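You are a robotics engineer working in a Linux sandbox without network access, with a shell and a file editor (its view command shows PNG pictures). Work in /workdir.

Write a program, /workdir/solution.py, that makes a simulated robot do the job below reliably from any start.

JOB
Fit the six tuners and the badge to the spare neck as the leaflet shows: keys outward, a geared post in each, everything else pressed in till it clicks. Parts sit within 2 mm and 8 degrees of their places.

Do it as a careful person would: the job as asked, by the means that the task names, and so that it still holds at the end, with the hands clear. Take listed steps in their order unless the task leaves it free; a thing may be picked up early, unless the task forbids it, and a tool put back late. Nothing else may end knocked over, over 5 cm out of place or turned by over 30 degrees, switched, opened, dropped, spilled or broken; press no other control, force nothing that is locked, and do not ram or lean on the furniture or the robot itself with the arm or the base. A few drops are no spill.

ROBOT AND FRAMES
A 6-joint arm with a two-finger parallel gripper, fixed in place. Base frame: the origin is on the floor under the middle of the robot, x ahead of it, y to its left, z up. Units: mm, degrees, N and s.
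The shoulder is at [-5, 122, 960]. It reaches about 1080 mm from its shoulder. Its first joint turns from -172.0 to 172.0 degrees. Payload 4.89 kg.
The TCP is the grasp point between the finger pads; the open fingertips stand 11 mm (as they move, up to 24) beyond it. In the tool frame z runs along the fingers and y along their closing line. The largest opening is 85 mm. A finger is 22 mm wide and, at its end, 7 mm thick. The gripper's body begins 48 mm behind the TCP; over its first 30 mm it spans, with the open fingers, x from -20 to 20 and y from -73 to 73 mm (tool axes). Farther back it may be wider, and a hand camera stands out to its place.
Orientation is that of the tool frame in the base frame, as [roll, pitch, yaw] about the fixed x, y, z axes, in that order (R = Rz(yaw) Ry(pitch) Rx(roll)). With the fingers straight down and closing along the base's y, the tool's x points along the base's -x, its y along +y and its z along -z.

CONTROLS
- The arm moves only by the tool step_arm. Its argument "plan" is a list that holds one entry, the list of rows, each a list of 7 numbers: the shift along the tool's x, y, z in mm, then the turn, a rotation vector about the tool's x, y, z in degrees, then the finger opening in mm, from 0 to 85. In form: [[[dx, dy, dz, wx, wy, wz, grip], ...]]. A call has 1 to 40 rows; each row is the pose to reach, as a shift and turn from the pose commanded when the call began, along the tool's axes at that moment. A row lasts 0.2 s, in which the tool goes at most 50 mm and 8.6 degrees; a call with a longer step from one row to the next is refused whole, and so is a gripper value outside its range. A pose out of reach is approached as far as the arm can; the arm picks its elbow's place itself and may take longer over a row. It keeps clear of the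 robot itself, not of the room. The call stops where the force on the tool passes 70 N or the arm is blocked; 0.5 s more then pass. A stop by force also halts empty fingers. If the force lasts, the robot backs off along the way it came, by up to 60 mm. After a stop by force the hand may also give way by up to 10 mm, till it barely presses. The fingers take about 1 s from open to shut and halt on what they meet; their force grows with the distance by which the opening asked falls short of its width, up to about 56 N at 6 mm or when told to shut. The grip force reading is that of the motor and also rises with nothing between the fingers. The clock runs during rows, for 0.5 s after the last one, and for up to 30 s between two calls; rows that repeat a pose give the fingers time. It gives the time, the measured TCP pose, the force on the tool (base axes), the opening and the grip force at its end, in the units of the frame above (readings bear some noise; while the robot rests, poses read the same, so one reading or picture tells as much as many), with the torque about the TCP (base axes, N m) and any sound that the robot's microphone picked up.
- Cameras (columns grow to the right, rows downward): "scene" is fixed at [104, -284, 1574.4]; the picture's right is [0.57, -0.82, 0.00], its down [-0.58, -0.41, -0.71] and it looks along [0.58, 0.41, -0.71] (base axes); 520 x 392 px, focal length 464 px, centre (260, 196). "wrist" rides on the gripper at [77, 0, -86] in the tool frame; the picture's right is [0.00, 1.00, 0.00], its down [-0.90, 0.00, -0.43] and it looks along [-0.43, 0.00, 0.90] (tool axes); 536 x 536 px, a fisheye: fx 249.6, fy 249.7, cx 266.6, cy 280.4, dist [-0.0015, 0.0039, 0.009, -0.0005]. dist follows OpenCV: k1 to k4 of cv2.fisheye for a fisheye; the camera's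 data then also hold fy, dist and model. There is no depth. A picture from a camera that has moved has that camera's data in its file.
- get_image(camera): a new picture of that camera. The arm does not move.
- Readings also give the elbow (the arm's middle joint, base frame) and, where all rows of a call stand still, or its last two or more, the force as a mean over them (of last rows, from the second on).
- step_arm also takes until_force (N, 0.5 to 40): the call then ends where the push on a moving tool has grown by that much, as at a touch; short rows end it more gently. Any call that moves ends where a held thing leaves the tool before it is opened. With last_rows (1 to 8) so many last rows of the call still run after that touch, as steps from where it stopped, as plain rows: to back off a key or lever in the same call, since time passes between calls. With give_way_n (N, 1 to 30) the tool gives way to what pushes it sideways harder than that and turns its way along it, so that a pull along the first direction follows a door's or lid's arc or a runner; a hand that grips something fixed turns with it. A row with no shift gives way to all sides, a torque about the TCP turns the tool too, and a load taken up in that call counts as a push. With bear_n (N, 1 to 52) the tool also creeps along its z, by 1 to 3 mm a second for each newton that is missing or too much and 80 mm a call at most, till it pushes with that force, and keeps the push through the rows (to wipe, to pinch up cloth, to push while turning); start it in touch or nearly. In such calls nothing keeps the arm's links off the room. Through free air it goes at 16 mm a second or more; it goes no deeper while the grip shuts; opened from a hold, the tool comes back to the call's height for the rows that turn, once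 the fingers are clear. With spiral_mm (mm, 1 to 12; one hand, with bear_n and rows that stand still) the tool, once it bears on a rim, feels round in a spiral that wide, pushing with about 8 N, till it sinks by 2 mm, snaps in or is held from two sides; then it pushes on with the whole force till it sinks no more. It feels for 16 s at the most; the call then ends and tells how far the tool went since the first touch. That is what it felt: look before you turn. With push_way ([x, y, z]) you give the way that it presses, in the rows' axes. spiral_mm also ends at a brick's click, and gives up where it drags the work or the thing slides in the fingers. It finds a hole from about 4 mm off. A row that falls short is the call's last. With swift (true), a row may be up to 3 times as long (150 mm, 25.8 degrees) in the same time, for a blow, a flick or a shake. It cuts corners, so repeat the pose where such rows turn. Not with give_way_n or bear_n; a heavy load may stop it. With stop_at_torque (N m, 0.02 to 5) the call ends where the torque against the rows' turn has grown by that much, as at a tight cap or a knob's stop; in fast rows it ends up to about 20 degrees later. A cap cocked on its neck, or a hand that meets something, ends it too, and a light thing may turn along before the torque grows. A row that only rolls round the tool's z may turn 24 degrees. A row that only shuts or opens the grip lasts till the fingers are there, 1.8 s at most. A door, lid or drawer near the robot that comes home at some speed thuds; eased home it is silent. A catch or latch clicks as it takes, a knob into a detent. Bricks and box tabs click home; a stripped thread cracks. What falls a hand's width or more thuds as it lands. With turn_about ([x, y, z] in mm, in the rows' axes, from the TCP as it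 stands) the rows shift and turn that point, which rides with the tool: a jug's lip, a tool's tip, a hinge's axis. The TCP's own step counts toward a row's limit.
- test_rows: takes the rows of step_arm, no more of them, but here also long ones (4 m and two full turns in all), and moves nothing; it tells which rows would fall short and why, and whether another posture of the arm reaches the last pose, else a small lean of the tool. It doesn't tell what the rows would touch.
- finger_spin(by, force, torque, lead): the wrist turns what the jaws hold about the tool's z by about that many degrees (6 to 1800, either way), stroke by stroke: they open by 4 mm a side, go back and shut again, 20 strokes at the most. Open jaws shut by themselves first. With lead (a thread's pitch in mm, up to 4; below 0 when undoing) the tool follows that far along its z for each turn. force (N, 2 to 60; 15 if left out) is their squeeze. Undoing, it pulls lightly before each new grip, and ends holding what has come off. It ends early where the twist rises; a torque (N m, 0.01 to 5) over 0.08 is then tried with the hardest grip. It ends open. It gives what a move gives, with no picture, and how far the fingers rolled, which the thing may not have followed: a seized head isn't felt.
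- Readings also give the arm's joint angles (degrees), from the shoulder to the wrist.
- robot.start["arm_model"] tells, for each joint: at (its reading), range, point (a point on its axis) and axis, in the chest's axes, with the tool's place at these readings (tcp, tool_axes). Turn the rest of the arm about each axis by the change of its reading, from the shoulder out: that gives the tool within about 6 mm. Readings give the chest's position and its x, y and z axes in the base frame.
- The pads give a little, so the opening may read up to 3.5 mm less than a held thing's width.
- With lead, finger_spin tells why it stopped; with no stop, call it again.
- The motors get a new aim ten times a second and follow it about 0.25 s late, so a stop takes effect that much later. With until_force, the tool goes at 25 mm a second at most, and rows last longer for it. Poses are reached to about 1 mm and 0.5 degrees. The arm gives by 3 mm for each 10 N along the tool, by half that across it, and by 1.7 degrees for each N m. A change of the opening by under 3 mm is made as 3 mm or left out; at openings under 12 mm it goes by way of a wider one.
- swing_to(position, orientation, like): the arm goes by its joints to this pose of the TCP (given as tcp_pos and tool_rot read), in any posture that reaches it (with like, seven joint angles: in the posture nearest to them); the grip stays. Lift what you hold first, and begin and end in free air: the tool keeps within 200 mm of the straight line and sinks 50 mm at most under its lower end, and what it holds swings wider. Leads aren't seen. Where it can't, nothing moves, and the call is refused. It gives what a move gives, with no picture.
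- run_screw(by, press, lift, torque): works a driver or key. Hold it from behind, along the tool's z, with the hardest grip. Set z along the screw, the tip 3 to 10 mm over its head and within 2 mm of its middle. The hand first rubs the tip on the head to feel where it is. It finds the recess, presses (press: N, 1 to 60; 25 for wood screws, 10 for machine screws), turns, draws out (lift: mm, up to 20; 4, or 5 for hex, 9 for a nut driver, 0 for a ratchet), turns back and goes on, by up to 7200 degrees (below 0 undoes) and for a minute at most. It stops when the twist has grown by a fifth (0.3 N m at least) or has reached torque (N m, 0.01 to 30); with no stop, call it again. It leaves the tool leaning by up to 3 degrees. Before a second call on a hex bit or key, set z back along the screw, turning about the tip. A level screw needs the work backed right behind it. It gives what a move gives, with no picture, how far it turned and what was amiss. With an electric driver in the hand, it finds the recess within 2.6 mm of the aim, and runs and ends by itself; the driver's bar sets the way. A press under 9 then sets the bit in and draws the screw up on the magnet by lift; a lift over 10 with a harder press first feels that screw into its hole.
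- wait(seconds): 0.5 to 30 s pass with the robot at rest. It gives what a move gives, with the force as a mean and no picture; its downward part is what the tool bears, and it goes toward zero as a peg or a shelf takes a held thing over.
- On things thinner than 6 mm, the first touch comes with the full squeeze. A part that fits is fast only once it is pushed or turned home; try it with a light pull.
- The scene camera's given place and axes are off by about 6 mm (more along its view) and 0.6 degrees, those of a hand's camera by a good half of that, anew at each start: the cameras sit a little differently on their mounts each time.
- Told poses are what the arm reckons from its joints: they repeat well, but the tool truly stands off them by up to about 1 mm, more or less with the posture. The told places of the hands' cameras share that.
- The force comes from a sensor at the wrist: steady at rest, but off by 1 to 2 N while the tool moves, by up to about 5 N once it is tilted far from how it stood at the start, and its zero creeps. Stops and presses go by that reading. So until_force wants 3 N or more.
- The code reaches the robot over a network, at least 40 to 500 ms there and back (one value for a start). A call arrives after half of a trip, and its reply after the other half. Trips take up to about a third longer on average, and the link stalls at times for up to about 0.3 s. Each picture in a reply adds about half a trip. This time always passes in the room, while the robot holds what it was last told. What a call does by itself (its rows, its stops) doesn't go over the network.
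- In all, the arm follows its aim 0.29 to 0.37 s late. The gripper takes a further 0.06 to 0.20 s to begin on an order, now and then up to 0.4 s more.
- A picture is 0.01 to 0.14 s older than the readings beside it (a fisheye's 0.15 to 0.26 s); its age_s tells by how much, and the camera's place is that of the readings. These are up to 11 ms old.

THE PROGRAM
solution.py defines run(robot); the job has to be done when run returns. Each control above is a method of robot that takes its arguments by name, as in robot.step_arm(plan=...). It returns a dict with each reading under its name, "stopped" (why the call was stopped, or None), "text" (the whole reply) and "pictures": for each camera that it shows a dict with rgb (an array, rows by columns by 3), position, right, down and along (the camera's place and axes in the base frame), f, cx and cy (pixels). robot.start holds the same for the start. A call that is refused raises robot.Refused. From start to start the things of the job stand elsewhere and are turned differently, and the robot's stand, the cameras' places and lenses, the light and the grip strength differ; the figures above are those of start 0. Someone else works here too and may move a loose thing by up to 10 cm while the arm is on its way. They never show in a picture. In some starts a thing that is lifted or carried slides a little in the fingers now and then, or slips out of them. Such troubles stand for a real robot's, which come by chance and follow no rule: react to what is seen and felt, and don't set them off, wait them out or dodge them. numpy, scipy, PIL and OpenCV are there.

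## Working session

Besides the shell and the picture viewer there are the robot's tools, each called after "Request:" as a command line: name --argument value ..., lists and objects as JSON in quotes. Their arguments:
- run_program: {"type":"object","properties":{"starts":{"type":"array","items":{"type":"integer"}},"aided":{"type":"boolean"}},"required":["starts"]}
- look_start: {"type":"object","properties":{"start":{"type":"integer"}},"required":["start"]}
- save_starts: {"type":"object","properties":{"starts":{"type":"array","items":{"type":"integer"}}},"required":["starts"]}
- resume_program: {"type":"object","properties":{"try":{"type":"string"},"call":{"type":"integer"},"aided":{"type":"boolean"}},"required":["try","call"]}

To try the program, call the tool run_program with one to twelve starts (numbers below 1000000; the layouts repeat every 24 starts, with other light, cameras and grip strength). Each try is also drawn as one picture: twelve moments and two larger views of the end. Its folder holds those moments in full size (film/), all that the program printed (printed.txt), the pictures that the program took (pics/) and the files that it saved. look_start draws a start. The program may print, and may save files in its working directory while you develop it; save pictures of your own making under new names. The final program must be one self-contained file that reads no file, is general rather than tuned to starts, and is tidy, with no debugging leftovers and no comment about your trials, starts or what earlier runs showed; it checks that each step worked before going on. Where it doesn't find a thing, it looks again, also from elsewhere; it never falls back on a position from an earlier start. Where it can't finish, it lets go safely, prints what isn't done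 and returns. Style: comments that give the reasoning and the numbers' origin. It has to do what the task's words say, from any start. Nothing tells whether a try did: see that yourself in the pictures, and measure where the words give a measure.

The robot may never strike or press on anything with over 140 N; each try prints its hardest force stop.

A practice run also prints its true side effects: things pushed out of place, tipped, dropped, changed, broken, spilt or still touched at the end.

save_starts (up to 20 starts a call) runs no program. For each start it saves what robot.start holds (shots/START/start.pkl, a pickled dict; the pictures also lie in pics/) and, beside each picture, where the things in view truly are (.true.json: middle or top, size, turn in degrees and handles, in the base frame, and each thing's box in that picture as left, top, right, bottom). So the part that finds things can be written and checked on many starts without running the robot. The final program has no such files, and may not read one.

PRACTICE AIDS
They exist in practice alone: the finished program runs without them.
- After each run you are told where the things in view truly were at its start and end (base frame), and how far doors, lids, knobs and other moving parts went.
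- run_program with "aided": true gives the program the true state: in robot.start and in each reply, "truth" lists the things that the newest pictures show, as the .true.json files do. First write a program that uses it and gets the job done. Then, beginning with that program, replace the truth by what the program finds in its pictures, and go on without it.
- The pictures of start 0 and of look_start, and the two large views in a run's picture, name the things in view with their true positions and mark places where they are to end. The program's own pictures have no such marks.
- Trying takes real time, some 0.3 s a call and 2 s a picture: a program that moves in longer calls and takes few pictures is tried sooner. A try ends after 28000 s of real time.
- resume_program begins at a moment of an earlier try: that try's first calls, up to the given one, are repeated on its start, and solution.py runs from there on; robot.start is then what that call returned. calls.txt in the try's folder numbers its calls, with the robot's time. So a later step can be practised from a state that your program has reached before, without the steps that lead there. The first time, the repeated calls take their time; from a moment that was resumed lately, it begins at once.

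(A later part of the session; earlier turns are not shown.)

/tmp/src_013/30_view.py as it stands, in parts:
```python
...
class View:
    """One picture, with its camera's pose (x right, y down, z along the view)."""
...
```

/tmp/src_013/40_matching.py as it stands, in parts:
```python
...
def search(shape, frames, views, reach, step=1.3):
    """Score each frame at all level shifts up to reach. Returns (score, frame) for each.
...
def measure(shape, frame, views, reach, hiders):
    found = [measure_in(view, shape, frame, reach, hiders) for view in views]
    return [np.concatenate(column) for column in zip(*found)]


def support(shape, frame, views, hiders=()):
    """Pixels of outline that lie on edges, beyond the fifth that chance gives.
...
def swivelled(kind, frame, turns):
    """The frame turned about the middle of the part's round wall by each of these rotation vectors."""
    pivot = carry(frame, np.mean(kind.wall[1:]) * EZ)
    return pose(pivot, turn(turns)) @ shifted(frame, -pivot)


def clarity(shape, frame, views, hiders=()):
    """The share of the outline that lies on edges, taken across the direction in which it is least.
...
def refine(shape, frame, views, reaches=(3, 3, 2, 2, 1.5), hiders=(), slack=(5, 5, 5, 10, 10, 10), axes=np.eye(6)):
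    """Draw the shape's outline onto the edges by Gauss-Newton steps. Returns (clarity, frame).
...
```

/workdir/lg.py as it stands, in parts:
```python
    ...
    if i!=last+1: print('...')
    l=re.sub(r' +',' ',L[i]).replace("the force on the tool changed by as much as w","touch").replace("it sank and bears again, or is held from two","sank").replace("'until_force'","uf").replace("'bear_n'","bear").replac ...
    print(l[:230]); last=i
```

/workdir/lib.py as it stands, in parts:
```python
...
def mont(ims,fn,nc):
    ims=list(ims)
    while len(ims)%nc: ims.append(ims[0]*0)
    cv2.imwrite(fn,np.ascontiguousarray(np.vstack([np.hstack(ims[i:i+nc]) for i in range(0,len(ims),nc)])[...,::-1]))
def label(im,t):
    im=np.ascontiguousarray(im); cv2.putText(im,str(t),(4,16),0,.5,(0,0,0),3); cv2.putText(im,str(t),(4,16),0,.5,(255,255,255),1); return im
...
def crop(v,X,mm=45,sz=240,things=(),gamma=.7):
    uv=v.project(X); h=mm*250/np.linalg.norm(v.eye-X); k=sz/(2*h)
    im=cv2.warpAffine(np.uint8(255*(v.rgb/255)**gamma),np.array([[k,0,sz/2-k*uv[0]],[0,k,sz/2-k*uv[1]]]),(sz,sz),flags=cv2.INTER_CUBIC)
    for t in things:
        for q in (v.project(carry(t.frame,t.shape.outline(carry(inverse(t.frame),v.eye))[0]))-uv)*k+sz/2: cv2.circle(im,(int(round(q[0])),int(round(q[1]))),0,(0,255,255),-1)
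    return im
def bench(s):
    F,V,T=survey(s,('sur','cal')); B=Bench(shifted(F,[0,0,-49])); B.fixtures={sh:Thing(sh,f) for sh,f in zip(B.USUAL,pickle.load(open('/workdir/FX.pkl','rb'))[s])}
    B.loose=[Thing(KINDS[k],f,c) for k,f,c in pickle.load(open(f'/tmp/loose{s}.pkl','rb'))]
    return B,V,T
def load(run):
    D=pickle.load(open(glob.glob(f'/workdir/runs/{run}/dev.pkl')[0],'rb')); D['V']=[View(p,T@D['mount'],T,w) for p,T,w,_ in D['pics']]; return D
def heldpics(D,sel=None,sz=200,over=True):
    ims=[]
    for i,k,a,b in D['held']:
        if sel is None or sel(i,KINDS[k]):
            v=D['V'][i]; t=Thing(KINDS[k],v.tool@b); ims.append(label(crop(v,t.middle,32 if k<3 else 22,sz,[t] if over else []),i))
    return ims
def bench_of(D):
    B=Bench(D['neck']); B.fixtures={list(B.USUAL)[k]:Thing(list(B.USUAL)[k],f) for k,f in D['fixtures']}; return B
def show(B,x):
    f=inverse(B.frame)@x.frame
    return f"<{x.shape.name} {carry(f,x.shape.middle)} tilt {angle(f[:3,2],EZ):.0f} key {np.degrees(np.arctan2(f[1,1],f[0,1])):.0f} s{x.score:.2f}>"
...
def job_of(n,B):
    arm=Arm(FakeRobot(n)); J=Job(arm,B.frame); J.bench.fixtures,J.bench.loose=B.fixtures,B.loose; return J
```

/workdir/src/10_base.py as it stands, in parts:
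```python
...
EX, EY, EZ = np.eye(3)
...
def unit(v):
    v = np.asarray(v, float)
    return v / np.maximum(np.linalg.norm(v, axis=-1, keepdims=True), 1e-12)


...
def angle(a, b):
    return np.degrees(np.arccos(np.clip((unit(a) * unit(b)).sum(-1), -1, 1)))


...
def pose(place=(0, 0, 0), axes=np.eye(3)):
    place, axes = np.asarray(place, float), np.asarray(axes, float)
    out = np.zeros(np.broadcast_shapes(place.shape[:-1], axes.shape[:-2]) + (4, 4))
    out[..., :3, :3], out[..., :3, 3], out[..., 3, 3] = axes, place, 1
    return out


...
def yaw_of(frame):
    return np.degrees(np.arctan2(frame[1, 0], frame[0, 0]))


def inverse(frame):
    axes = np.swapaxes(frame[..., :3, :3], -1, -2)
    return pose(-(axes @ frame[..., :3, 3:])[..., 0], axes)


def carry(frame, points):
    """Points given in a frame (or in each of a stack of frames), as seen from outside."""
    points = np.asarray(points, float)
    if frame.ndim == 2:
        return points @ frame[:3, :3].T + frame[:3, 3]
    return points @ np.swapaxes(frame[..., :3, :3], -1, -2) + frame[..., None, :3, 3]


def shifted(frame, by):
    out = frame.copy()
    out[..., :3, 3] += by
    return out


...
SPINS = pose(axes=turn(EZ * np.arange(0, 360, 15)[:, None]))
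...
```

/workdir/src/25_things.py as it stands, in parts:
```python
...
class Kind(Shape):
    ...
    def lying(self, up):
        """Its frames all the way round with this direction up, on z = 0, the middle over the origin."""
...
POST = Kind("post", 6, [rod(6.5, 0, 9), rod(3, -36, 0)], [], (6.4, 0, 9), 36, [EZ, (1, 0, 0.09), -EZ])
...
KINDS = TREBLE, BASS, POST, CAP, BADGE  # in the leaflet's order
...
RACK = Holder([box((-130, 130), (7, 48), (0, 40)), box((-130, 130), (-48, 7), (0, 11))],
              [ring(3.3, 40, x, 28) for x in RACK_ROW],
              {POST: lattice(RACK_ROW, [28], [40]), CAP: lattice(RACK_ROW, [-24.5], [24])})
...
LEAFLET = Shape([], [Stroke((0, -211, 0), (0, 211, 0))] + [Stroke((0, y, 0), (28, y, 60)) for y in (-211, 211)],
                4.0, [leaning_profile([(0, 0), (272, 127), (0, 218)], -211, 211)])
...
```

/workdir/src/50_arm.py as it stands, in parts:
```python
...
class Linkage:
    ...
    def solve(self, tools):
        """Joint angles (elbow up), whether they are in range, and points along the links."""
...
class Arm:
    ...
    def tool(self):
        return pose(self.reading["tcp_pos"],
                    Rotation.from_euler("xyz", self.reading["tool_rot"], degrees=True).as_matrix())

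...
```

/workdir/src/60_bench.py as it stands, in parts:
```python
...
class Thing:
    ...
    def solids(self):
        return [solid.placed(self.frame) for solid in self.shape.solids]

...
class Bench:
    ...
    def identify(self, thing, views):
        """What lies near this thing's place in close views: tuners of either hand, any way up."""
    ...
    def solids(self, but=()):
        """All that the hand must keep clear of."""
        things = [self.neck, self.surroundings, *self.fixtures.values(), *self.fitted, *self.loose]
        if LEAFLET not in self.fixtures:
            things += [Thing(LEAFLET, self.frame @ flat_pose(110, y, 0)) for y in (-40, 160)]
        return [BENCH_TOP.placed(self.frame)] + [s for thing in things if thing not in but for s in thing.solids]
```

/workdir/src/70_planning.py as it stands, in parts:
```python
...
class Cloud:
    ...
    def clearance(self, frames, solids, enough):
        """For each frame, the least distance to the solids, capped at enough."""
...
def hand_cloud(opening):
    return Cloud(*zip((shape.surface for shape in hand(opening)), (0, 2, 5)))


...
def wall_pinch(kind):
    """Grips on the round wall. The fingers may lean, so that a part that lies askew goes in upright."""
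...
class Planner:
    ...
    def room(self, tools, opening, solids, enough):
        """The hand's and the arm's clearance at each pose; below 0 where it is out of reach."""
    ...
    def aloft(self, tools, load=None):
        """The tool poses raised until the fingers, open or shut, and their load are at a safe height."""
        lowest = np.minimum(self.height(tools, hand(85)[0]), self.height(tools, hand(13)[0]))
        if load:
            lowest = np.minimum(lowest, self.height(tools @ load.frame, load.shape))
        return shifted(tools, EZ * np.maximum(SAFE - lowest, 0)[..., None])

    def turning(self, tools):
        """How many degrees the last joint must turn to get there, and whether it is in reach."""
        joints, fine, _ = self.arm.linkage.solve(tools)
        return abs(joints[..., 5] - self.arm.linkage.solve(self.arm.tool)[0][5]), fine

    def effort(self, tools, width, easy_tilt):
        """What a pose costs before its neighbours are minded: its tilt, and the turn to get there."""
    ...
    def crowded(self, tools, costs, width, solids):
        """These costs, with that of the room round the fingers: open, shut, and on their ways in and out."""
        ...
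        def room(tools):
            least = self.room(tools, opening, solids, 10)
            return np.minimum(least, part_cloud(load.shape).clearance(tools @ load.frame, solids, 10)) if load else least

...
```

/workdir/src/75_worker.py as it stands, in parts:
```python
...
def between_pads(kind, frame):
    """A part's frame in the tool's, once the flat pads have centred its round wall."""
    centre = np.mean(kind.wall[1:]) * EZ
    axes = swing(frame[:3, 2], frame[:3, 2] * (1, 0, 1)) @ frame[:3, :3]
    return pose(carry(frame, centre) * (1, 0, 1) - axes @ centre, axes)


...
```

```bash
cd /workdir && export OMP_NUM_THREADS=1 && cat > t_x.py <<'EOF'
from lib import *
import collections
C=collections.Counter()
for f in glob.glob('shots/*/pics/*.true.json')+glob.glob('runs/*/pics/*.true.json'):
    d=json.load(open(f)); d=d if isinstance(d,list) else d.get('things',[])
    for t in d:
        if 'badge' in t['name'] and 'holder' not in t['name']: C[str((t.get('size'),t.get('tilt'),t.get('foot_top_z'),(t.get('centre') or t.get('middle'))[2]))]+=1
for r in glob.glob('runs/014*'):
  D=pickle.load(open(r+'/dev.pkl','rb'))
  for p in D['pics']:
    for t in p[3] or []:
        if 'badge' in t['name'] and 'holder' not in t['name']: C[str((t.get('size'),t.get('tilt'),t.get('foot_top_z'),t['centre'][2]))]+=1
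print(C)
D=load('014_start4'); B=bench_of(D)
for i in (95,96,97,98,99,100):
    print(i,[(carry(inverse(B.frame),t['centre']),t['tilt']) for t in D['pics'][i][3] if 'post' in t['name'] and (np.linalg.norm(carry(inverse(B.frame),t['centre'])[:2]-(-155,-161))<20 or t['centre'][2]>810)])
x=B.identify(Thing(POST,shifted(POST.lying(EZ)[0],carry(B.frame,(-155.7,-161.6,0)))),[D['V'][i] for i in (95,96,97)]); print(show(B,x))
mont([label(crop(D['V'][i],x.middle,35,300,[x]),i) for i in (95,96,97,98)]+heldpics(D,lambda i,k:i in (99,100),300)+heldpics(load('014_start1'),lambda i,k:i in (65,66),300),'v/a.png',4)
EOF
python t_x.py; grep "found <po" runs/014_start4/dev.log | cut -c1-400
```

```text
Counter({'([22.0, 22.0, 14.0], 0, [740.0, 754.0], 747.0)': 14})
95 [(array([-152.8, -164.3,   25.9]), 0)]
96 [(array([-152.8, -164.3,   25.9]), 0)]
97 [(array([-152.8, -164.3,   25.9]), 0)]
98 [(array([-152.8, -164.3,   25.9]), 0)]
99 [(array([ 26. ,  42. , 103.9]), 10)]
100 [(array([ 25. ,  42. , 101.9]), 10)]
<post [-157.4 -163.1   25.6] tilt 11 key 89 s0.46>
 156   found <po [-51.  -44.7  22.7] tilt 1 key 90 s0.55> <po [62.2 -8.7 22.1] tilt 1 key 90 s0.54> <po [ 86.2 -55.2  22.4] tilt 0 key 90 s0.53> <po [-256.8 -204.9   23.7] tilt 2 key 90 s0.45> <po [-208.6  -63.3   23.2] tilt 1 key 90 s0.43> <po [ 60.8 101.6  22.3] tilt 1 key 90 s0.41> <po [150.4 269.8  21.6] tilt 3 key 90 s0.22> <po [-113.2  423.7   23. ] tilt 2 key 90 s0.22> 
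```

View /workdir/v/a.png

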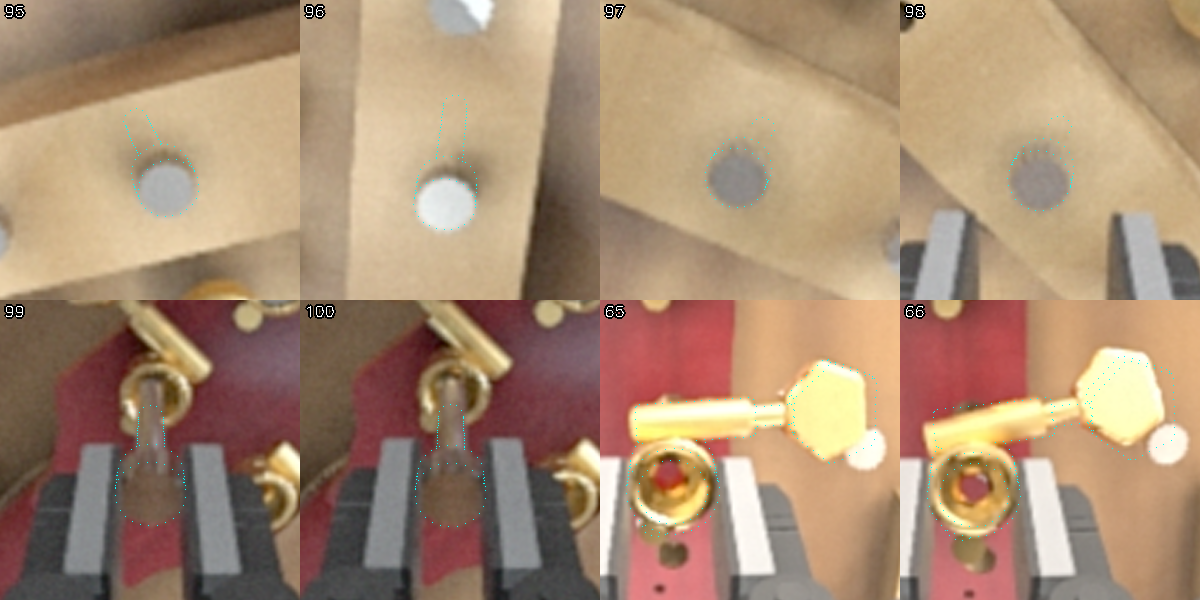

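```bash
cd /workdir && cat > ins.py <<'EOF'
import sys,re,glob
kind=sys.argv[2]
for fn in sorted(glob.glob(f'runs/{sys.argv[1]}*/dev.log')):
    L=open(fn).read().splitlines(); cur=None
    for i,l in enumerate(L):
        l=re.sub(r' +',' ',l).replace('[ ','[').replace(' ]',']')
        if 'take <plan' in l: k=re.search(r'-> <(\w+)',l).group(1); plan=re.search(r'plan (\S+) w\d+ tilt (\d+)',l).groups()
        if 'regard' in l and k in kind:
            o=f"{fn[14:-8]} {k[:2]} c{plan[0]} t{plan[1]} "+re.sub(r'.*(pic\d+) moved (\[.*?\]) (\[.*?\]) lean (\d+)',r'\1 L\4 m\2\3',l).replace('truth-est','e').replace('tilt ','').replace(' vs ','/')
            for m in L[i+1:i+8]:
                m=re.sub(r' +',' ',m).replace('[ ','[').replace(' ]',']')
                if 'regard' in m or 'fit_one' in m or 'take <' in m: break
                if 'send#' in m: o+=(' T' if 'until' in m else ' S' if 'spiral' in m else ' P')+(re.search(r'off (\[.*?\])',m).group(1) if 'spiral' in m else re.search(r'off \[.* (\S+)\] tilt',m).group(1))+('*' if 'snap' in m else '')
                if '!' in m: o+=' !!'
            print(o)
EOF
python ins.py 014 treble,bass
```

```text
1 tr c8.6 t22 pic44 L10 m[-0.1 0. -0.][0.1 -0.1 0.3] e [-0.4 -0.1 0.3] 1/0 T10. S[0.8 0.6 -9.] P-1.4*
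1 tr c7.5 t20 pic50 L0 m[0.1 -0. 0.][0. 0.1 0.2] e [0.1 0.4 0.8] 2/0 T9.7 S[0.4 0.5 -9.5]*
1 tr c6.8 t20 pic55 L0 m[0.1 0. 0.1][-0. -0.1 0.2] e [-0.6 0.4 0.7] 1/0 S[-0.4 1. -1.8]*
1 ba c9.3 t36 pic60 L11 m[0.2 0. 0.1][-0. -0.2 0.2] e [-0.6 -0.6 0.7] 0/0 S[-0.3 -0.7 -1.]*
1 ba c8.6 t12 pic65 L10 m[0.3 -0.2 0.2][0.6 -0. -3.3] e [-1.8 -0.8 2.5] 12/0 T10.1 S[-0.4 -2.4 -3.3]
1 ba c8.6 t12 pic66 L10 m[0.2 -0.2 0.1][0.4 0.1 -2.4] e [-0.9 -0.5 0.1] 24/0 T7.5 S[-0.2 -3.4 -4.8] !!
1 ba c6.2 t16 pic96 L0 m[0.1 0. 0.1][0. -0.2 0.5] e [-0.2 0.6 0.5] 2/0 T10.4 S[0.6 -0.1 -9.4] P-1.4*
1 ba c11.2 t36 pic105 L20 m[0.2 0.2 0.1][-0.3 -0.1 0.8] e [-0.2 0.2 -0.2] 1/0 T8.8 S[0. -0.1 -9.6]*
3 tr c12.0 t24 pic42 L30 m[0.7 -0. 0.4][0. -0.1 -0.] e [-0.3 -0.4 -1.5] 2/0 S[-0.7 -0.5 -1.3]*
3 tr c6.1 t1 pic47 L0 m[0. 0. 0.][0. -0.1 0.3] e [-0.6 -0.5 -0.8] 0/0 T10. S[-0.6 -0.9 -10.5]*
3 tr c6.3 t1 pic52 L0 m[-0.5 -0.1 -0.3][-0. -0.2 -1.4] e [0.3 -0.3 -1.8] 1/0 T0.6 S[0.4 -0.1 -0.8] P-1.5*
3 ba c11.1 t8 pic58 L20 m[-0.4 0.2 -0.2][-1.5 -0.2 4.] e [-0.3 -0.7 -1.5] 1/0 S[0.2 0.5 -1.1] P-1.7*
3 ba c6.6 t20 pic64 L0 m[-0.1 -0. -0.1][0. -0.2 -0.2] e [-0.5 -0.3 -1.3] 2/0 T9.6 S[0.1 -0.2 -11.4]* P-0.1
3 ba c12.1 t19 pic69 L30 m[-0. 0. -0.][-0. -0.1 -0.] e [-0.5 -0.1 -0.3] 1/0 S[-0.1 -0.8 -1.5]*
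4 tr c6.2 t2 pic50 L0 m[0.1 -0.1 0.][-0. -0.1 -0.9] e [0.1 -0.7 -0.7] 2/0 S[-0.1 -0.8 -1.3]*
4 tr c6.3 t2 pic55 L0 m[-0.2 0.1 -0.1][0. -0.1 1.] e [-0.1 -1.3 -0.8] 1/0 S[-0.1 0.7 -2.2]*
4 tr c6.2 t2 pic60 L0 m[0. -0. 0.][-0. 0. -0.1] e [0.6 -0.8 0.2] 2/0 T9.6 S[1. 0.1 -8.9] P-1.4*
4 ba c9.0 t36 pic66 L10 m[0.2 -0. 0.1][0.1 -0.2 -0.4] e [-0. -0.5 0.] 1/0 T9.4 S[0.3 0.4 -8.5] P-1.4*
4 ba c7.2 t20 pic76 L0 m[-0.4 -0.1 -0.3][0. 0.1 1.1] e [0.8 0.5 0.] 3/1 T10.1 S[-0.8 0.2 -8.9] T1.2 P-1.7*
4 ba c6.2 t2 pic82 L0 m[0.1 -0. 0.][0. -0.1 -0.2] e [0.1 -1. -0.5] 1/0 S[0.5 1.1 -2.]*
5 tr c10.6 t12 pic57 L10 m[0.2 -0.3 0.1][0.2 0.2 1.1] e [0.3 0.1 -0.3] 1/0 T9.5 S[-1. 0.5 -9.1] P-1.4*
5 tr c6.1 t2 pic63 L0 m[-0.1 0. -0.][-0. -0.1 0.] e [-0.2 -0.3 0.2] 1/0 T9.4 S[0.7 2. -10.8]*
5 tr c8.6 t12 pic100 L10 m[0.2 0. 0.1][-0. -0. -0.2] e [0.1 -0.1 0.] 1/0 T1.4 S[0. -0.6 -1.3]*
5 ba c7.2 t20 pic105 L0 m[0.2 0. 0.1][0. -0.1 0.8] e [-0.4 -0.2 1.] 2/0 T10.3 S[0. 0.2 -8.9] P-1.8*
5 ba c6.3 t21 pic111 L0 m[-0.1 -0. -0.][-0. -0.1 -0.8] e [-0. 0.4 0.1] 0/0 T9.8 S[0.4 0.2 -8.6] T0.7 P-1.4*
5 ba c6.1 t2 pic117 L0 m[0.1 -0. 0.1][-0. -0. -0.4] e [-0.5 0.3 -0.1] 1/0 S[0.1 0.8 -0.6] P-1.6*
6 tr c7.2 t20 pic43 L0 m[2.4 -0. 1.4][0. -0.1 -0.4] e [-0.7 -0.5 0.6] 1/0 T10.8 S[0.6 -0.5 -11.1] P-1.6*
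6 tr c6.5 t20 pic49 L0 m[0.3 -0. 0.2][-0. -0.2 -0.8] e [-0.3 0.4 -0.1] 2/0 T1. S[-0.1 0.9 -2.2]*
6 tr c8.5 t12 pic58 L10 m[0.1 0. 0.1][-0. -0. -0.1] e [0.4 -0.3 0.3] 1/0 T9.2 S[0.5 0.9 -9.5]*
6 ba c10.7 t37 pic63 L10 m[-0.2 0.1 -0.1][-0.2 -0.1 1.] e [-0.6 -0.2 1.6] 2/0 T10.9 S[-1.4 -3.2 -5.6]
6 ba c10.7 t37 pic64 L10 m[-0.2 -0. -0.1][0. -0. -0.2] e [-2.2 0. 2.] 8/0 T10.4 S[-2.2 -2.2 -5.3] !! T3.2
6 ba c6.2 t2 pic73 L0 m[-0.4 0.2 -0.2][0. -0.2 5.1] e [-0.3 -0. 0.6] 1/0 S[0.1 0.8 -2.]*
6 ba c6.3 t20 pic78 L0 m[-0. -0. -0.][0. -0.2 -0.1] e [0.1 -0.3 -0.1] 1/0 T9.4 S[-0.6 0.3 -10.1]*
6 ba c6.3 t21 pic83 L0 m[-0.1 0.1 -0.1][0. -0.2 1.] e [-0.2 0.4 -0.2] 2/0 S[0.1 0.1 -0.6] P-1.5*
7 tr c7.5 t20 pic49 L0 m[-0.3 -0. -0.1][0. -0.1 -0.3] e [-0.3 0.2 -0.9] 1/0 T7.8 S[-0.5 0.1 -7.3] T1. P-1.8*
7 tr c6.4 t15 pic59 L0 m[0.1 -0.1 0.1][-0. -0.1 -1.7] e [-0.6 0.1 -0.3] 4/0 T9.3 S[0.2 -1.6 -4.2]
7 tr c6.4 t15 pic60 L0 m[-3.8 -0.2 -2.2][-0. -0. -6.9] e [-2.3 0. -1.3] 13/0 T8.2 S[0.4 1.4 -8.] P-1.7*
7 tr c6.6 t21 pic66 L0 m[-0.2 -0. -0.1][-0. -0.1 -0.1] e [-0.8 0.5 0.3] 0/0 T1.1 S[0. 1.3 -4.5]*
7 ba c6.5 t20 pic71 L0 m[-0. -0. -0.][0. -0.2 -0.6] e [-0.8 0. 0.5] 2/0 T10.5 S[-1.4 0.9 -13.6]*
7 ba c6.2 t2 pic76 L0 m[-0.4 -0.1 -0.3][0. -0. -1.2] e [-0.7 0.2 -0.] 2/0 T8.6 S[-0.2 0. -10.9]*
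7 ba c6.1 t2 pic81 L0 m[-0.2 -0. -0.1][0. -0.1 -0.4] e [-0.8 0.7 0.4] 1/0 T1.2 S[0.2 -0.6 -1.7]*
```

```bash
cd /workdir && export OMP_NUM_THREADS=1 && cat > t_x.py <<'EOF'
from lib import *
H=[]
for r in sorted(glob.glob('runs/01[24]*')):
    if not glob.glob(r+'/dev.pkl'): continue
    D=load(r[5:])
    for i,k,a,b in D['held'] or []:
        v=D['V'][i]; f=v.tool@b; c=carry(f,KINDS[k].middle)
        tr=[t for t in D['pics'][i][3] or [] if np.linalg.norm(t['centre']-c)<15]
        H.append((r[6:8]+'_'+r[-1],i,k,a,b,D['pics'][i][0],v.tool,D['mount'],v.opening,tr[0] if tr else None))
        if k<2 and tr and r[5:8]=='014':
            print(r[-1],i,'dyaw %.1f'%((tr[0]['yaw']-yaw_of(f)+90)%180-90),'tilt',tr[0]['tilt'],'key in tool',b[:3,1],end=' | ' if len(H)%2 else '\n')
pickle.dump(H,open('/tmp/held.pkl','wb')); print(len(H))
EOF
python t_x.py
```

```text
1 44 dyaw 1.6 tilt 1 key in tool [ 0.3 -1.  -0. ] | 1 50 dyaw 0.8 tilt 2 key in tool [-0.  1.  0.]
1 55 dyaw 0.6 tilt 1 key in tool [ 0. -1.  0.] | 1 60 dyaw 0.7 tilt 0 key in tool [-0.  1. -0.]
1 65 dyaw 0.7 tilt 12 key in tool [0.1 1.  0. ] | 1 66 dyaw 8.6 tilt 24 key in tool [0.1 1.  0. ]
1 96 dyaw 1.5 tilt 2 key in tool [-0.  1.  0.] | 1 105 dyaw 0.2 tilt 1 key in tool [0.5 0.9 0.2]
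3 42 dyaw 0.0 tilt 2 key in tool [ 0.2 -1.   0.1]
3 47 dyaw -0.1 tilt 0 key in tool [ 0. -1. -0.] | 3 52 dyaw 0.3 tilt 1 key in tool [-0. -1.  0.]
3 58 dyaw 0.3 tilt 1 key in tool [-0.1  1.  -0. ] | 3 64 dyaw 0.8 tilt 2 key in tool [-0.  1. -0.]
3 69 dyaw -0.2 tilt 1 key in tool [-0. -1.  0.] | 4 50 dyaw -0.2 tilt 2 key in tool [-0. -1.  0.]
4 55 dyaw -0.2 tilt 1 key in tool [ 0. -1. -0.] | 4 60 dyaw -0.3 tilt 2 key in tool [ 0. -1. -0.]
4 66 dyaw 0.2 tilt 1 key in tool [0. 1. 0.] | 4 76 dyaw -0.2 tilt 3 key in tool [ 0. -1. -0.]
4 82 dyaw -0.3 tilt 1 key in tool [0. 1. 0.] | 5 57 dyaw -0.4 tilt 1 key in tool [-0.7  0.7  0.1]
5 63 dyaw -0.1 tilt 1 key in tool [ 0. -1.  0.] | 5 100 dyaw 0.5 tilt 1 key in tool [-0.2  1.   0. ]
5 105 dyaw 1.6 tilt 2 key in tool [-0.  1.  0.] | 5 111 dyaw -0.1 tilt 0 key in tool [0. 1. 0.]
5 117 dyaw 0.2 tilt 1 key in tool [ 0.  1. -0.] | 6 43 dyaw -1.3 tilt 1 key in tool [-0. -1. -0.] | 6 49 dyaw -1.2 tilt 2 key in tool [-0. -1.  0.]
6 58 dyaw -0.3 tilt 1 key in tool [-0.  1.  0.] | 6 63 dyaw 1.7 tilt 2 key in tool [0.2 1.  0. ]
6 64 dyaw 1.4 tilt 8 key in tool [0.2 1.  0. ] | 6 73 dyaw 0.9 tilt 1 key in tool [-0.1  1.  -0. ]
6 78 dyaw 0.5 tilt 1 key in tool [0. 1. 0.] | 6 83 dyaw 0.7 tilt 2 key in tool [-0.  1.  0.]
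7 49 dyaw -0.7 tilt 1 key in tool [-0. -1. -0.]
7 59 dyaw -2.0 tilt 4 key in tool [-0. -1.  0.] | 7 60 dyaw 2.9 tilt 13 key in tool [-0.2 -1.   0. ]
7 66 dyaw 0.4 tilt 0 key in tool [ 0. -1.  0.] | 7 71 dyaw 0.8 tilt 2 key in tool [0. 1. 0.]
7 76 dyaw -0.8 tilt 2 key in tool [0. 1. 0.] | 7 81 dyaw -0.4 tilt 1 key in tool [0. 1. 0.]
175
```

```bash
cd /workdir && export OMP_NUM_THREADS=1 && cat > t_h.py <<'EOF'
from lib import *
H=pickle.load(open('/tmp/held.pkl','rb')); which=eval(sys.argv[1])
def est(kind,frame,view,mount,sl,ry,starts,bonus):
    tool=view.tool; sight = unit((carry(frame,kind.middle) - mount[:3, 3]) * (1, 0, 1))
    axes = block_diag(*(tool[:3, :3] @ np.array([np.cross(EY, way), EY, way]).T for way in (sight, frame[:3, 2])))
    fits=[refine(kind, shifted(tool @ swivelled(kind,frame,EY*t), s * axes[:3, 0]), [view], slack=(3, 0.1, sl, 0.1, ry, 5), axes=axes)[1] for s,t in starts]
    m=np.array([support(kind,f,[view]) for f in fits]); r=m[1:].max()/m[0] if len(m)>1 else 0; m[0]+=bonus*abs(m[0])
    return tool@between_pads(kind,inverse(tool)@fits[m.argmax()]),r
S=[(0,0)]+[(s,t) for s in (0,-3,3,-6,6) for t in (0,-8,8,-16,16) if s or t]
E=[]
for n,i,k,a,b,pic,tool,mount,w,tr in H:
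    if k not in which or not tr: continue
    kind=KINDS[k]; v=View(pic,tool@mount,tool,w); o=f'{n} {i} T{tr["tilt"]}'; e=[]
    for sl,ry,st in ((.05,.3,S[:1]),(.05,3,S[:1]),(1,5,S[:1]),(1,5,S)):
        f,r=est(kind,a,v,mount,sl,ry,st,.1); d=tr['centre']-carry(f,kind.middle); dy=(tr['yaw']-yaw_of(f)+90)%180-90 if kind.keyed else 0
        e.append((np.linalg.norm(d[:2]),dy,angle(f[:3,2],EZ)-tr['tilt'])); o+=' | %.1f %.1f t%.0f'%(e[-1][0],dy,angle(f[:3,2],EZ))
    E.append(e)
    if np.abs(e).max()>2.9 or r>1.1: print(o,'%.2f'%r)
np.set_printoptions(precision=2); print(len(E),'rms',np.sqrt(np.mean(np.square(E),0)),'median',np.median(np.abs(E),0),sep='\n')
EOF
(python t_h.py "(0,1)" > /tmp/h1.txt & python t_h.py "(2,)" > /tmp/h2.txt; wait); cat /tmp/h1.txt /tmp/h2.txt
```

```text
12_4 59 T5 | 0.7 -0.1 t0 | 0.4 -0.7 t5 | 0.3 -0.8 t5 | 0.3 -0.8 t5 1.01
14_1 65 T12 | 1.6 0.7 t0 | 1.4 0.7 t2 | 1.1 0.5 t3 | 0.8 0.2 t14 1.17
14_1 66 T24 | 1.0 8.6 t0 | 1.3 9.4 t4 | 1.2 9.2 t4 | 0.2 3.0 t17 2.70
14_3 47 T0 | 0.8 -0.1 t0 | 0.6 0.1 t4 | 0.6 0.1 t4 | 0.6 0.1 t4 1.01
14_3 52 T1 | 0.5 0.3 t0 | 0.8 0.5 t4 | 0.8 0.5 t4 | 0.8 0.5 t4 0.98
14_6 43 T1 | 1.5 1.6 t0 | 1.6 1.2 t2 | 1.9 1.1 t4 | 0.6 -0.8 t4 3.93
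14_6 63 T2 | 0.3 1.7 t0 | 0.3 1.2 t6 | 0.4 1.1 t7 | 0.4 1.1 t7 1.02
14_6 64 T8 | 1.8 1.4 t0 | 1.1 1.4 t8 | 0.3 0.5 t9 | 0.3 0.5 t9 1.10
14_7 49 T1 | 0.4 -0.7 t0 | 0.3 -0.6 t3 | 0.6 -0.5 t4 | 0.6 -0.5 t4 1.03
14_7 59 T4 | 0.6 -2.0 t0 | 0.3 -1.7 t4 | 0.2 -1.7 t4 | 0.2 -1.7 t4 0.97
14_7 60 T13 | 4.7 5.3 t0 | 4.5 6.0 t2 | 4.4 6.3 t3 | 0.5 3.2 t15 9.64
64
rms
[[1.01 1.5  4.07]
 [0.96 1.58 3.47]
 [0.99 1.57 3.44]
 [0.77 0.9  1.98]]
median
[[0.69 0.46 0.83]
 [0.59 0.46 1.03]
 [0.73 0.46 1.1 ]
 [0.61 0.45 1.1 ]]
12_1 39 T1 | 0.9 0.0 t0 | 0.9 0.0 t1 | 0.8 0.0 t1 | 1.6 0.0 t1 1.13
12_1 82 T1 | 0.4 0.0 t0 | 0.3 0.0 t1 | 0.3 0.0 t1 | 0.9 0.0 t1 1.15
12_1 100 T1 | 0.7 0.0 t0 | 0.6 0.0 t1 | 0.6 0.0 t1 | 2.9 0.0 t6 1.12
12_2 101 T0 | 0.9 0.0 t0 | 0.6 0.0 t2 | 0.7 0.0 t2 | 4.4 0.0 t17 1.18
12_4 83 T0 | 1.5 0.0 t0 | 1.8 0.0 t1 | 1.7 0.0 t1 | 3.9 0.0 t6 1.21
14_1 39 T1 | 0.5 0.0 t0 | 0.6 0.0 t3 | 0.7 0.0 t4 | 0.7 0.0 t4 0.97
14_1 122 T0 | 0.7 0.0 t0 | 0.7 0.0 t0 | 0.8 0.0 t0 | 2.0 0.0 t4 1.20
14_1 128 T1 | 0.6 0.0 t0 | 0.4 0.0 t1 | 0.4 0.0 t1 | 2.5 0.0 t4 1.15
14_1 140 T1 | 0.9 0.0 t0 | 1.0 0.0 t1 | 1.0 0.0 t1 | 4.4 0.0 t19 1.39
14_3 86 T1 | 0.5 0.0 t0 | 0.5 0.0 t2 | 0.5 0.0 t2 | 2.2 0.0 t7 1.12
14_3 92 T1 | 0.6 0.0 t0 | 0.6 0.0 t2 | 0.6 0.0 t2 | 5.2 0.0 t12 1.13
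14_3 98 T1 | 0.7 0.0 t0 | 0.5 0.0 t1 | 0.6 0.0 t1 | 2.1 0.0 t6 1.26
14_4 39 T1 | 1.3 0.0 t0 | 1.3 0.0 t0 | 1.4 0.0 t0 | 1.5 0.0 t1 1.11
14_4 44 T2 | 1.7 0.0 t1 | 1.6 0.0 t1 | 1.6 0.0 t1 | 0.7 0.0 t23 2.95
14_4 45 T1 | 8.6 0.0 t0 | 8.3 0.0 t2 | 8.0 0.0 t3 | 15.7 0.0 t6 1.31
14_4 99 T10 | 4.2 0.0 t0 | 3.9 0.0 t1 | 3.9 0.0 t2 | 1.6 0.0 t10 1.88
14_4 100 T10 | 5.2 0.0 t0 | 4.8 0.0 t1 | 4.6 0.0 t2 | 0.2 0.0 t18 1.95
14_4 110 T2 | 0.5 0.0 t0 | 0.5 0.0 t1 | 0.5 0.0 t1 | 5.4 0.0 t18 1.64
14_4 128 T0 | 0.7 0.0 t0 | 0.7 0.0 t1 | 0.7 0.0 t1 | 4.9 0.0 t17 1.59
14_5 123 T0 | 0.4 0.0 t0 | 0.4 0.0 t0 | 0.5 0.0 t0 | 1.1 0.0 t1 1.21
14_5 129 T2 | 0.9 0.0 t0 | 1.0 0.0 t1 | 1.0 0.0 t1 | 4.4 0.0 t17 1.55
14_5 135 T1 | 0.6 0.0 t0 | 0.7 0.0 t0 | 0.8 0.0 t0 | 2.7 0.0 t8 1.19
14_5 141 T1 | 0.6 0.0 t0 | 1.0 0.0 t2 | 1.2 0.0 t2 | 3.7 0.0 t8 1.31
14_5 147 T1 | 1.2 0.0 t0 | 1.1 0.0 t2 | 1.1 0.0 t2 | 1.8 0.0 t3 1.11
14_5 153 T0 | 0.6 0.0 t0 | 0.6 0.0 t0 | 0.6 0.0 t0 | 4.9 0.0 t18 1.23
14_6 89 T2 | 1.0 0.0 t0 | 1.0 0.0 t0 | 1.1 0.0 t0 | 1.6 0.0 t4 1.14
14_6 95 T3 | 1.0 0.0 t0 | 0.8 0.0 t1 | 0.7 0.0 t2 | 4.6 0.0 t9 1.47
14_7 86 T1 | 2.0 0.0 t0 | 2.0 0.0 t0 | 1.6 0.0 t1 | 4.2 0.0 t20 1.10
61
rms
[[1.65 0.   2.02]
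 [1.58 0.   1.76]
 [1.54 0.   1.73]
 [3.01 0.   7.04]]
median
[[0.72 0.   0.8 ]
 [0.76 0.   0.62]
 [0.76 0.   0.66]
 [1.09 0.   0.94]]
```

```bash
cd /workdir && export OMP_NUM_THREADS=1 && python ins.py 014 post | awk '{ if ($0 ~ /T[0-9]|!!/ || $0 !~ /m\[-?0\./) print }'; cat > t_h.py <<'EOF'
from lib import *
H=pickle.load(open('/tmp/held.pkl','rb')); which=eval(sys.argv[1])
S=[(0,0)]+[(s,t) for s in (0,-3,3,-6,6) for t in (0,-8,8,-16,16) if s or t]
R=[]
for n,i,k,a,b,pic,tool,mount,w,tr in H:
    if k not in which or not tr: continue
    kind=KINDS[k]; view=View(pic,tool@mount,tool,w); frame=a
    sight = unit((carry(frame,kind.middle) - mount[:3, 3]) * (1, 0, 1))
    axes = block_diag(*(tool[:3, :3] @ np.array([np.cross(EY, way), EY, way]).T for way in (sight, frame[:3, 2])))
    fits=[refine(kind, shifted(tool @ swivelled(kind,frame,EY*t), s * axes[:3, 0]), [view], slack=(3, 0.1, .5, 0.1, 2, 5), axes=axes)[1] for s,t in S]
    rows=[]
    for f in fits:
        _, _, offsets, strengths, lengths = measure(kind, f, [view], 1.5, ()); g=tool@between_pads(kind,inverse(tool)@f)
        rows.append((support(kind,f,[view]),clarity(kind,f,[view]),lengths@(strengths/(1+offsets**4))/lengths.sum(),np.linalg.norm((tr['centre']-carry(g,kind.middle))[:2]),angle(g[:3,2],EZ)))
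    R.append((n,i,k,tr['tilt'],np.array(rows)))
pickle.dump(R,open(f'/tmp/R{which[0]}.pkl','wb'))
EOF
(python t_h.py "(0,1,3)" & python t_h.py "(2,4)"; wait); cat > t_x.py <<'EOF'
import pickle,numpy as np
R=pickle.load(open('/tmp/R0.pkl','rb'))+pickle.load(open('/tmp/R2.pkl','rb'))
for ks in ((0,1),(2,),(3,)):
  for c,name in enumerate(('support','clarity','share')):
    o=''
    for bonus in (.1,.2,.35,.6,9):
        e=[]
        for n,i,k,T,rows in R:
            if k in ks: m=rows[:,c].copy(); m[0]+=bonus*abs(m[0]); j=m.argmax(); e.append((rows[j,3],abs(rows[j,4]-T)))
        e=np.array(e); o+=f'  b{bonus}: >2mm {(e[:,0]>2).sum()} >5deg {(e[:,1]>5).sum()}'
    print(ks,len(e),name,o)
EOF
python t_x.py
```

```text
1 po c6.9 t3 pic134 L0 m[-0.2 0. -0.1][0. -0. 0.] e [0.6 -0.8 -0.1] 2/0 T25.4 S[3.4 -1.7 -10.3]
3 po c5.1 t1 pic92 L0 m[-0.1 0. -0.][-0. 0.1 0.] e [0.2 -0.6 -0.6] 1/0 T23.6 S[-1.6 -0.1 -26.3]
4 po c6.2 t2 pic44 L0 m[-8.5 -0. -5.6][0. -0. 0.2] e [9.5 -0.6 5.5] 2/1 T34.8 S[0.1 -3.5 -0.9]
4 po c6.2 t2 pic45 L0 m[7.4 -0. 5.6][0. 0.1 0.2] e [2.1 -0.6 -0.9] 1/0 T28.4 S[-0.3 3.6 -36.3]
4 po c8.3 t1 pic99 L10 m[-0.4 0. -0.2][0. 0. -0.] e [4.5 -0.3 -1.2] 10/0 T32.9 S[-1.3 0.8 -2.5]
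4 po c8.3 t1 pic100 L10 m[-1. -0. -0.6][-0. 0. 0.] e [5.7 -0.2 -2.5] 10/0 T31.3 S[-4.9 2.5 -6.4] !!
4 po c7.1 t2 pic122 L0 m[-1. -0. -0.6][-0. 0. -0.] e [1.7 -0.3 -0.2] 2/0 T24.7 S[-0.9 2.3 -29.5]
5 po c5.2 t0 pic153 L0 m[0. 0. 0.][-0. 0. 0.] e [0.2 -0.5 0.3] 0/0 T22.9 S[-0.9 -0.9 -27.]
6 po c5.9 t4 pic95 L0 m[-0.2 -0. -0.1][0. 0. 0.1] e [0.7 0.7 0.2] 3/0 T23.9 S[-1.6 -0.3 -27.6]
(0, 1) 64 support   b0.1: >2mm 1 >5deg 1  b0.2: >2mm 1 >5deg 1  b0.35: >2mm 1 >5deg 2  b0.6: >2mm 1 >5deg 2  b9: >2mm 1 >5deg 3
(0, 1) 64 clarity   b0.1: >2mm 0 >5deg 1  b0.2: >2mm 0 >5deg 1  b0.35: >2mm 0 >5deg 2  b0.6: >2mm 0 >5deg 1  b9: >2mm 1 >5deg 3
(0, 1) 64 share   b0.1: >2mm 1 >5deg 1  b0.2: >2mm 1 >5deg 2  b0.35: >2mm 1 >5deg 2  b0.6: >2mm 1 >5deg 3  b9: >2mm 1 >5deg 3
(2,) 61 support   b0.1: >2mm 21 >5deg 21  b0.2: >2mm 12 >5deg 12  b0.35: >2mm 7 >5deg 7  b0.6: >2mm 3 >5deg 2  b9: >2mm 3 >5deg 2
(2,) 61 clarity   b0.1: >2mm 15 >5deg 14  b0.2: >2mm 11 >5deg 10  b0.35: >2mm 9 >5deg 7  b0.6: >2mm 6 >5deg 5  b9: >2mm 3 >5deg 2
(2,) 61 share   b0.1: >2mm 15 >5deg 12  b0.2: >2mm 4 >5deg 3  b0.35: >2mm 3 >5deg 2  b0.6: >2mm 3 >5deg 2  b9: >2mm 3 >5deg 2
(3,) 30 support   b0.1: >2mm 0 >5deg 5  b0.2: >2mm 0 >5deg 2  b0.35: >2mm 0 >5deg 1  b0.6: >2mm 0 >5deg 0  b9: >2mm 0 >5deg 0
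(3,) 30 clarity   b0.1: >2mm 0 >5deg 15  b0.2: >2mm 0 >5deg 6  b0.35: >2mm 0 >5deg 1  b0.6: >2mm 0 >5deg 0  b9: >2mm 0 >5deg 0
(3,) 30 share   b0.1: >2mm 0 >5deg 3  b0.2: >2mm 0 >5deg 1  b0.35: >2mm 0 >5deg 0  b0.6: >2mm 0 >5deg 0  b9: >2mm 0 >5deg 0
```

```bash
cd /workdir && export OMP_NUM_THREADS=1 && cat > t_x.py <<'EOF'
from lib import *
D=load('014_start3'); B=bench_of(D); J=job_of(3,B); P=J.planner
x=Thing(POST,B.frame@pose((186.3,-241.7,36)),.5); J.bench.loose=[x]; solids=J.bench.solids([x])
print('leaflet',(inverse(B.frame)@B.fixtures[LEAFLET].frame)[:3,3],yaw_of(inverse(B.frame)@B.fixtures[LEAFLET].frame),'rack',(inverse(B.frame)@B.fixtures[RACK].frame)[:3,3])
pin=wall_pinch(POST); T=(x.frame@SPINS@pin.tools[:,None]).reshape(-1,4,4); tilt=angle(T[:,:3,2],-EZ); T=T[tilt<80]; tilt=tilt[tilt<80]
j,fine,links=P.arm.linkage.solve(T); fa=P.turning(P.aloft(T))[1]; fb=P.turning(T@pose(-30*EZ))[1]; fc=P.turning(P.aloft(T@pose(-30*EZ)))[1]
for t in range(0,80,10):
    m=abs(tilt-t)<2; 
    r=P.room(T[m],22,solids,20); k=r.argmax(); 
    per=[(round(float(hand_cloud(22).clearance(T[m][k:k+1],[s],50)[0]),1),n) for n,s in enumerate(solids)]
    print(t,m.sum(),'reach',(fine&m).sum(),(fine&fa&fb&fc&m).sum(),'maxbend %.0f'%j[m,2].max(),'room %.1f'%r.max(),'yaw %.0f'%(yaw_of(T[m][k])),sorted(per)[:2],'crowded %.1f'%P.crowded(T[m],P.effort(T[m],13,35),13,solids).min())
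ims=[label(D['V'][i].rgb[::1,::1].copy(),i) for i in (106,109)]
mont(ims,'v/a.png',2)
r=B.fixtures[RACK].frame
mont([label(crop(D['V'][i],carry(r,(-100,-24.5,20)),45,268),i) for i in (119,120,121,122)],'v/b.png',4)
cv2.imwrite('v/a.png',np.vstack([cv2.imread('v/a.png'),cv2.imread('v/b.png')]))
EOF
python t_x.py
```

```text
leaflet [144.5  49.    0.4] -4.051464004906555 rack [ -36.2 -219.2    0.6]
0 480 reach 0 0 maxbend 0 room -9.0 yaw -180 [(-11.2, 17), (0.3, 26)] crowded inf
10 960 reach 226 176 maxbend 31 room -8.5 yaw 165 [(-8.5, 17), (-0.7, 26)] crowded inf
20 960 reach 346 316 maxbend 49 room -3.1 yaw 135 [(-14.5, 26), (-3.1, 17)] crowded inf
30 960 reach 380 380 maxbend 60 room -3.6 yaw 135 [(-17.6, 26), (-3.6, 17)] crowded inf
40 960 reach 380 380 maxbend 67 room -2.6 yaw 150 [(-2.6, 26), (-0.6, 17)] crowded inf
50 960 reach 380 380 maxbend 71 room -0.2 yaw -30 [(-0.2, 26), (4.5, 17)] crowded 35.0
60 912 reach 329 329 maxbend 71 room -3.4 yaw -30 [(-2.1, 23), (-1.6, 26)] crowded inf
70 912 reach 247 209 maxbend 69 room -9.0 yaw -120 [(-32.0, 18), (-24.8, 0)] crowded inf
```

View /workdir/v/a.png

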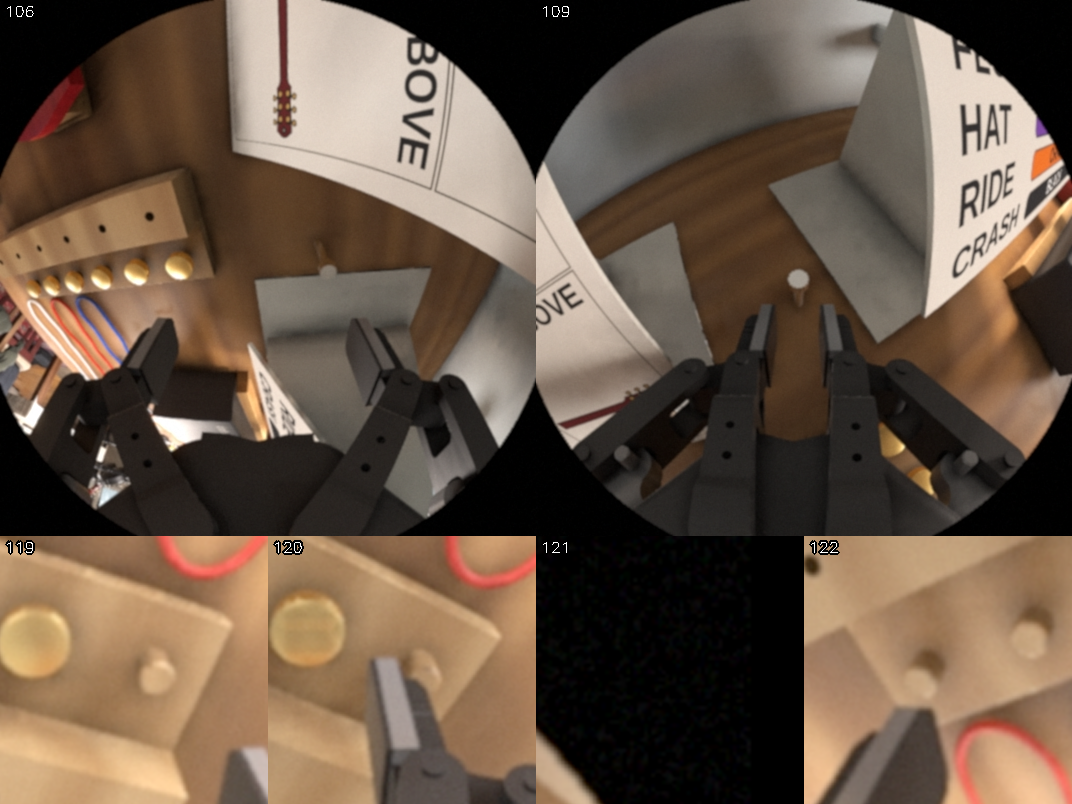

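```bash
cd /workdir && sed -n '/<inspect <treble tuner \[-48/,/^ 640/p' runs/014_start5/dev.log | grep -v "lastlook\|>set_aside" | sed -e 's/  */ /g; s/ tuner//g; s/the force on the tool changed by as much as w/touch/' | cut -c1-150 | grep -v "regard\|seated\|tamp\|spiral\|bear_n"
```

```text
 273 <inspect <treble [-48. -69.8 10.6] tilt 169 key -90 s0.56>
 276 take <plan 62.2 w18 tilt 19> -> <treble [-185. 510. 10.5] tilt 169 key -79 s0.00>
 310 <let_go <treble [-183.7 510.3 10.7] tilt 169 key -80 s0.56>
 329 <inspect <treble [-184. 510. 11.] tilt 170 key -77 s0.59>
 335 take <plan 57.2 w18 tilt 10> -> <treble [-185. 510. 10.5] tilt 169 key -109 s0.00>
 375 <let_go <treble [-185.1 509. 11. ] tilt 169 key -110 s0.59>
 393 <inspect <treble [-235.4 236.8 9.9] tilt 21 key 103 s0.62>
 394 take <plan 10.6 w18 tilt 12> -> <treble [ 38.9 -47.5 51.5] tilt 0 key 0 s0.00>
 422 send#154 t369.4 {'until_force': 5} @[ 13.9 -35.7 91.4] off [-0. 0.5 9.5] tilt 10 F [-0.8, -0.1, 0.2] w 17.3 [] touch
 444 <let_go <treble [ 39.5 -47.3 53.7] tilt 4 key 1 s0.62>
 456 >fit_one treble
 470 <inspect <treble [-135.4 297.9 21.8] tilt 2 key 1 s0.63>
 471 take <plan 6.1 w18 tilt 2> -> <treble [38.9 -3.4 51.5] tilt 0 key 0 s0.00>
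 497 send#180 t439.2 {'until_force': 5} @[21.1 7.2 89.9] off [-0.8 -0.9 9.4] tilt 0 F [-0.4, -0.3, 0.7] w 18.0 [] touch
 507 <let_go <treble [39. -3.4 50.8] tilt 3 key 1 s0.63>
 508 >fit_one treble
 523 <inspect <treble [-184.6 509.1 11.1] tilt 170 key -109 s0.57>
 527 take <plan 45.1 w18 tilt 43> -> <treble [-175. 400. 17.9] tilt 109 key 1 s0.00>
 562 <let_go <treble [-175.2 400.4 17.7] tilt 109 key 1 s0.57>
 578 <inspect <treble [-173.1 407.7 11.1] tilt 170 key -6 s0.53>
 582 take <plan 46.3 w18 tilt 32> -> <treble [-185. 510. 17.9] tilt 109 key 31 s0.00>
 614 <let_go <treble [-185. 510.3 17.8] tilt 109 key 31 s0.53>
 631 <inspect <treble [-190. 520.8 11.3] tilt 170 key 13 s0.57>
 640 take <plan 56.6 w18 tilt 10> -> <treble [-185. 510. 10.5] tilt 169 key 41 s0.00>
```

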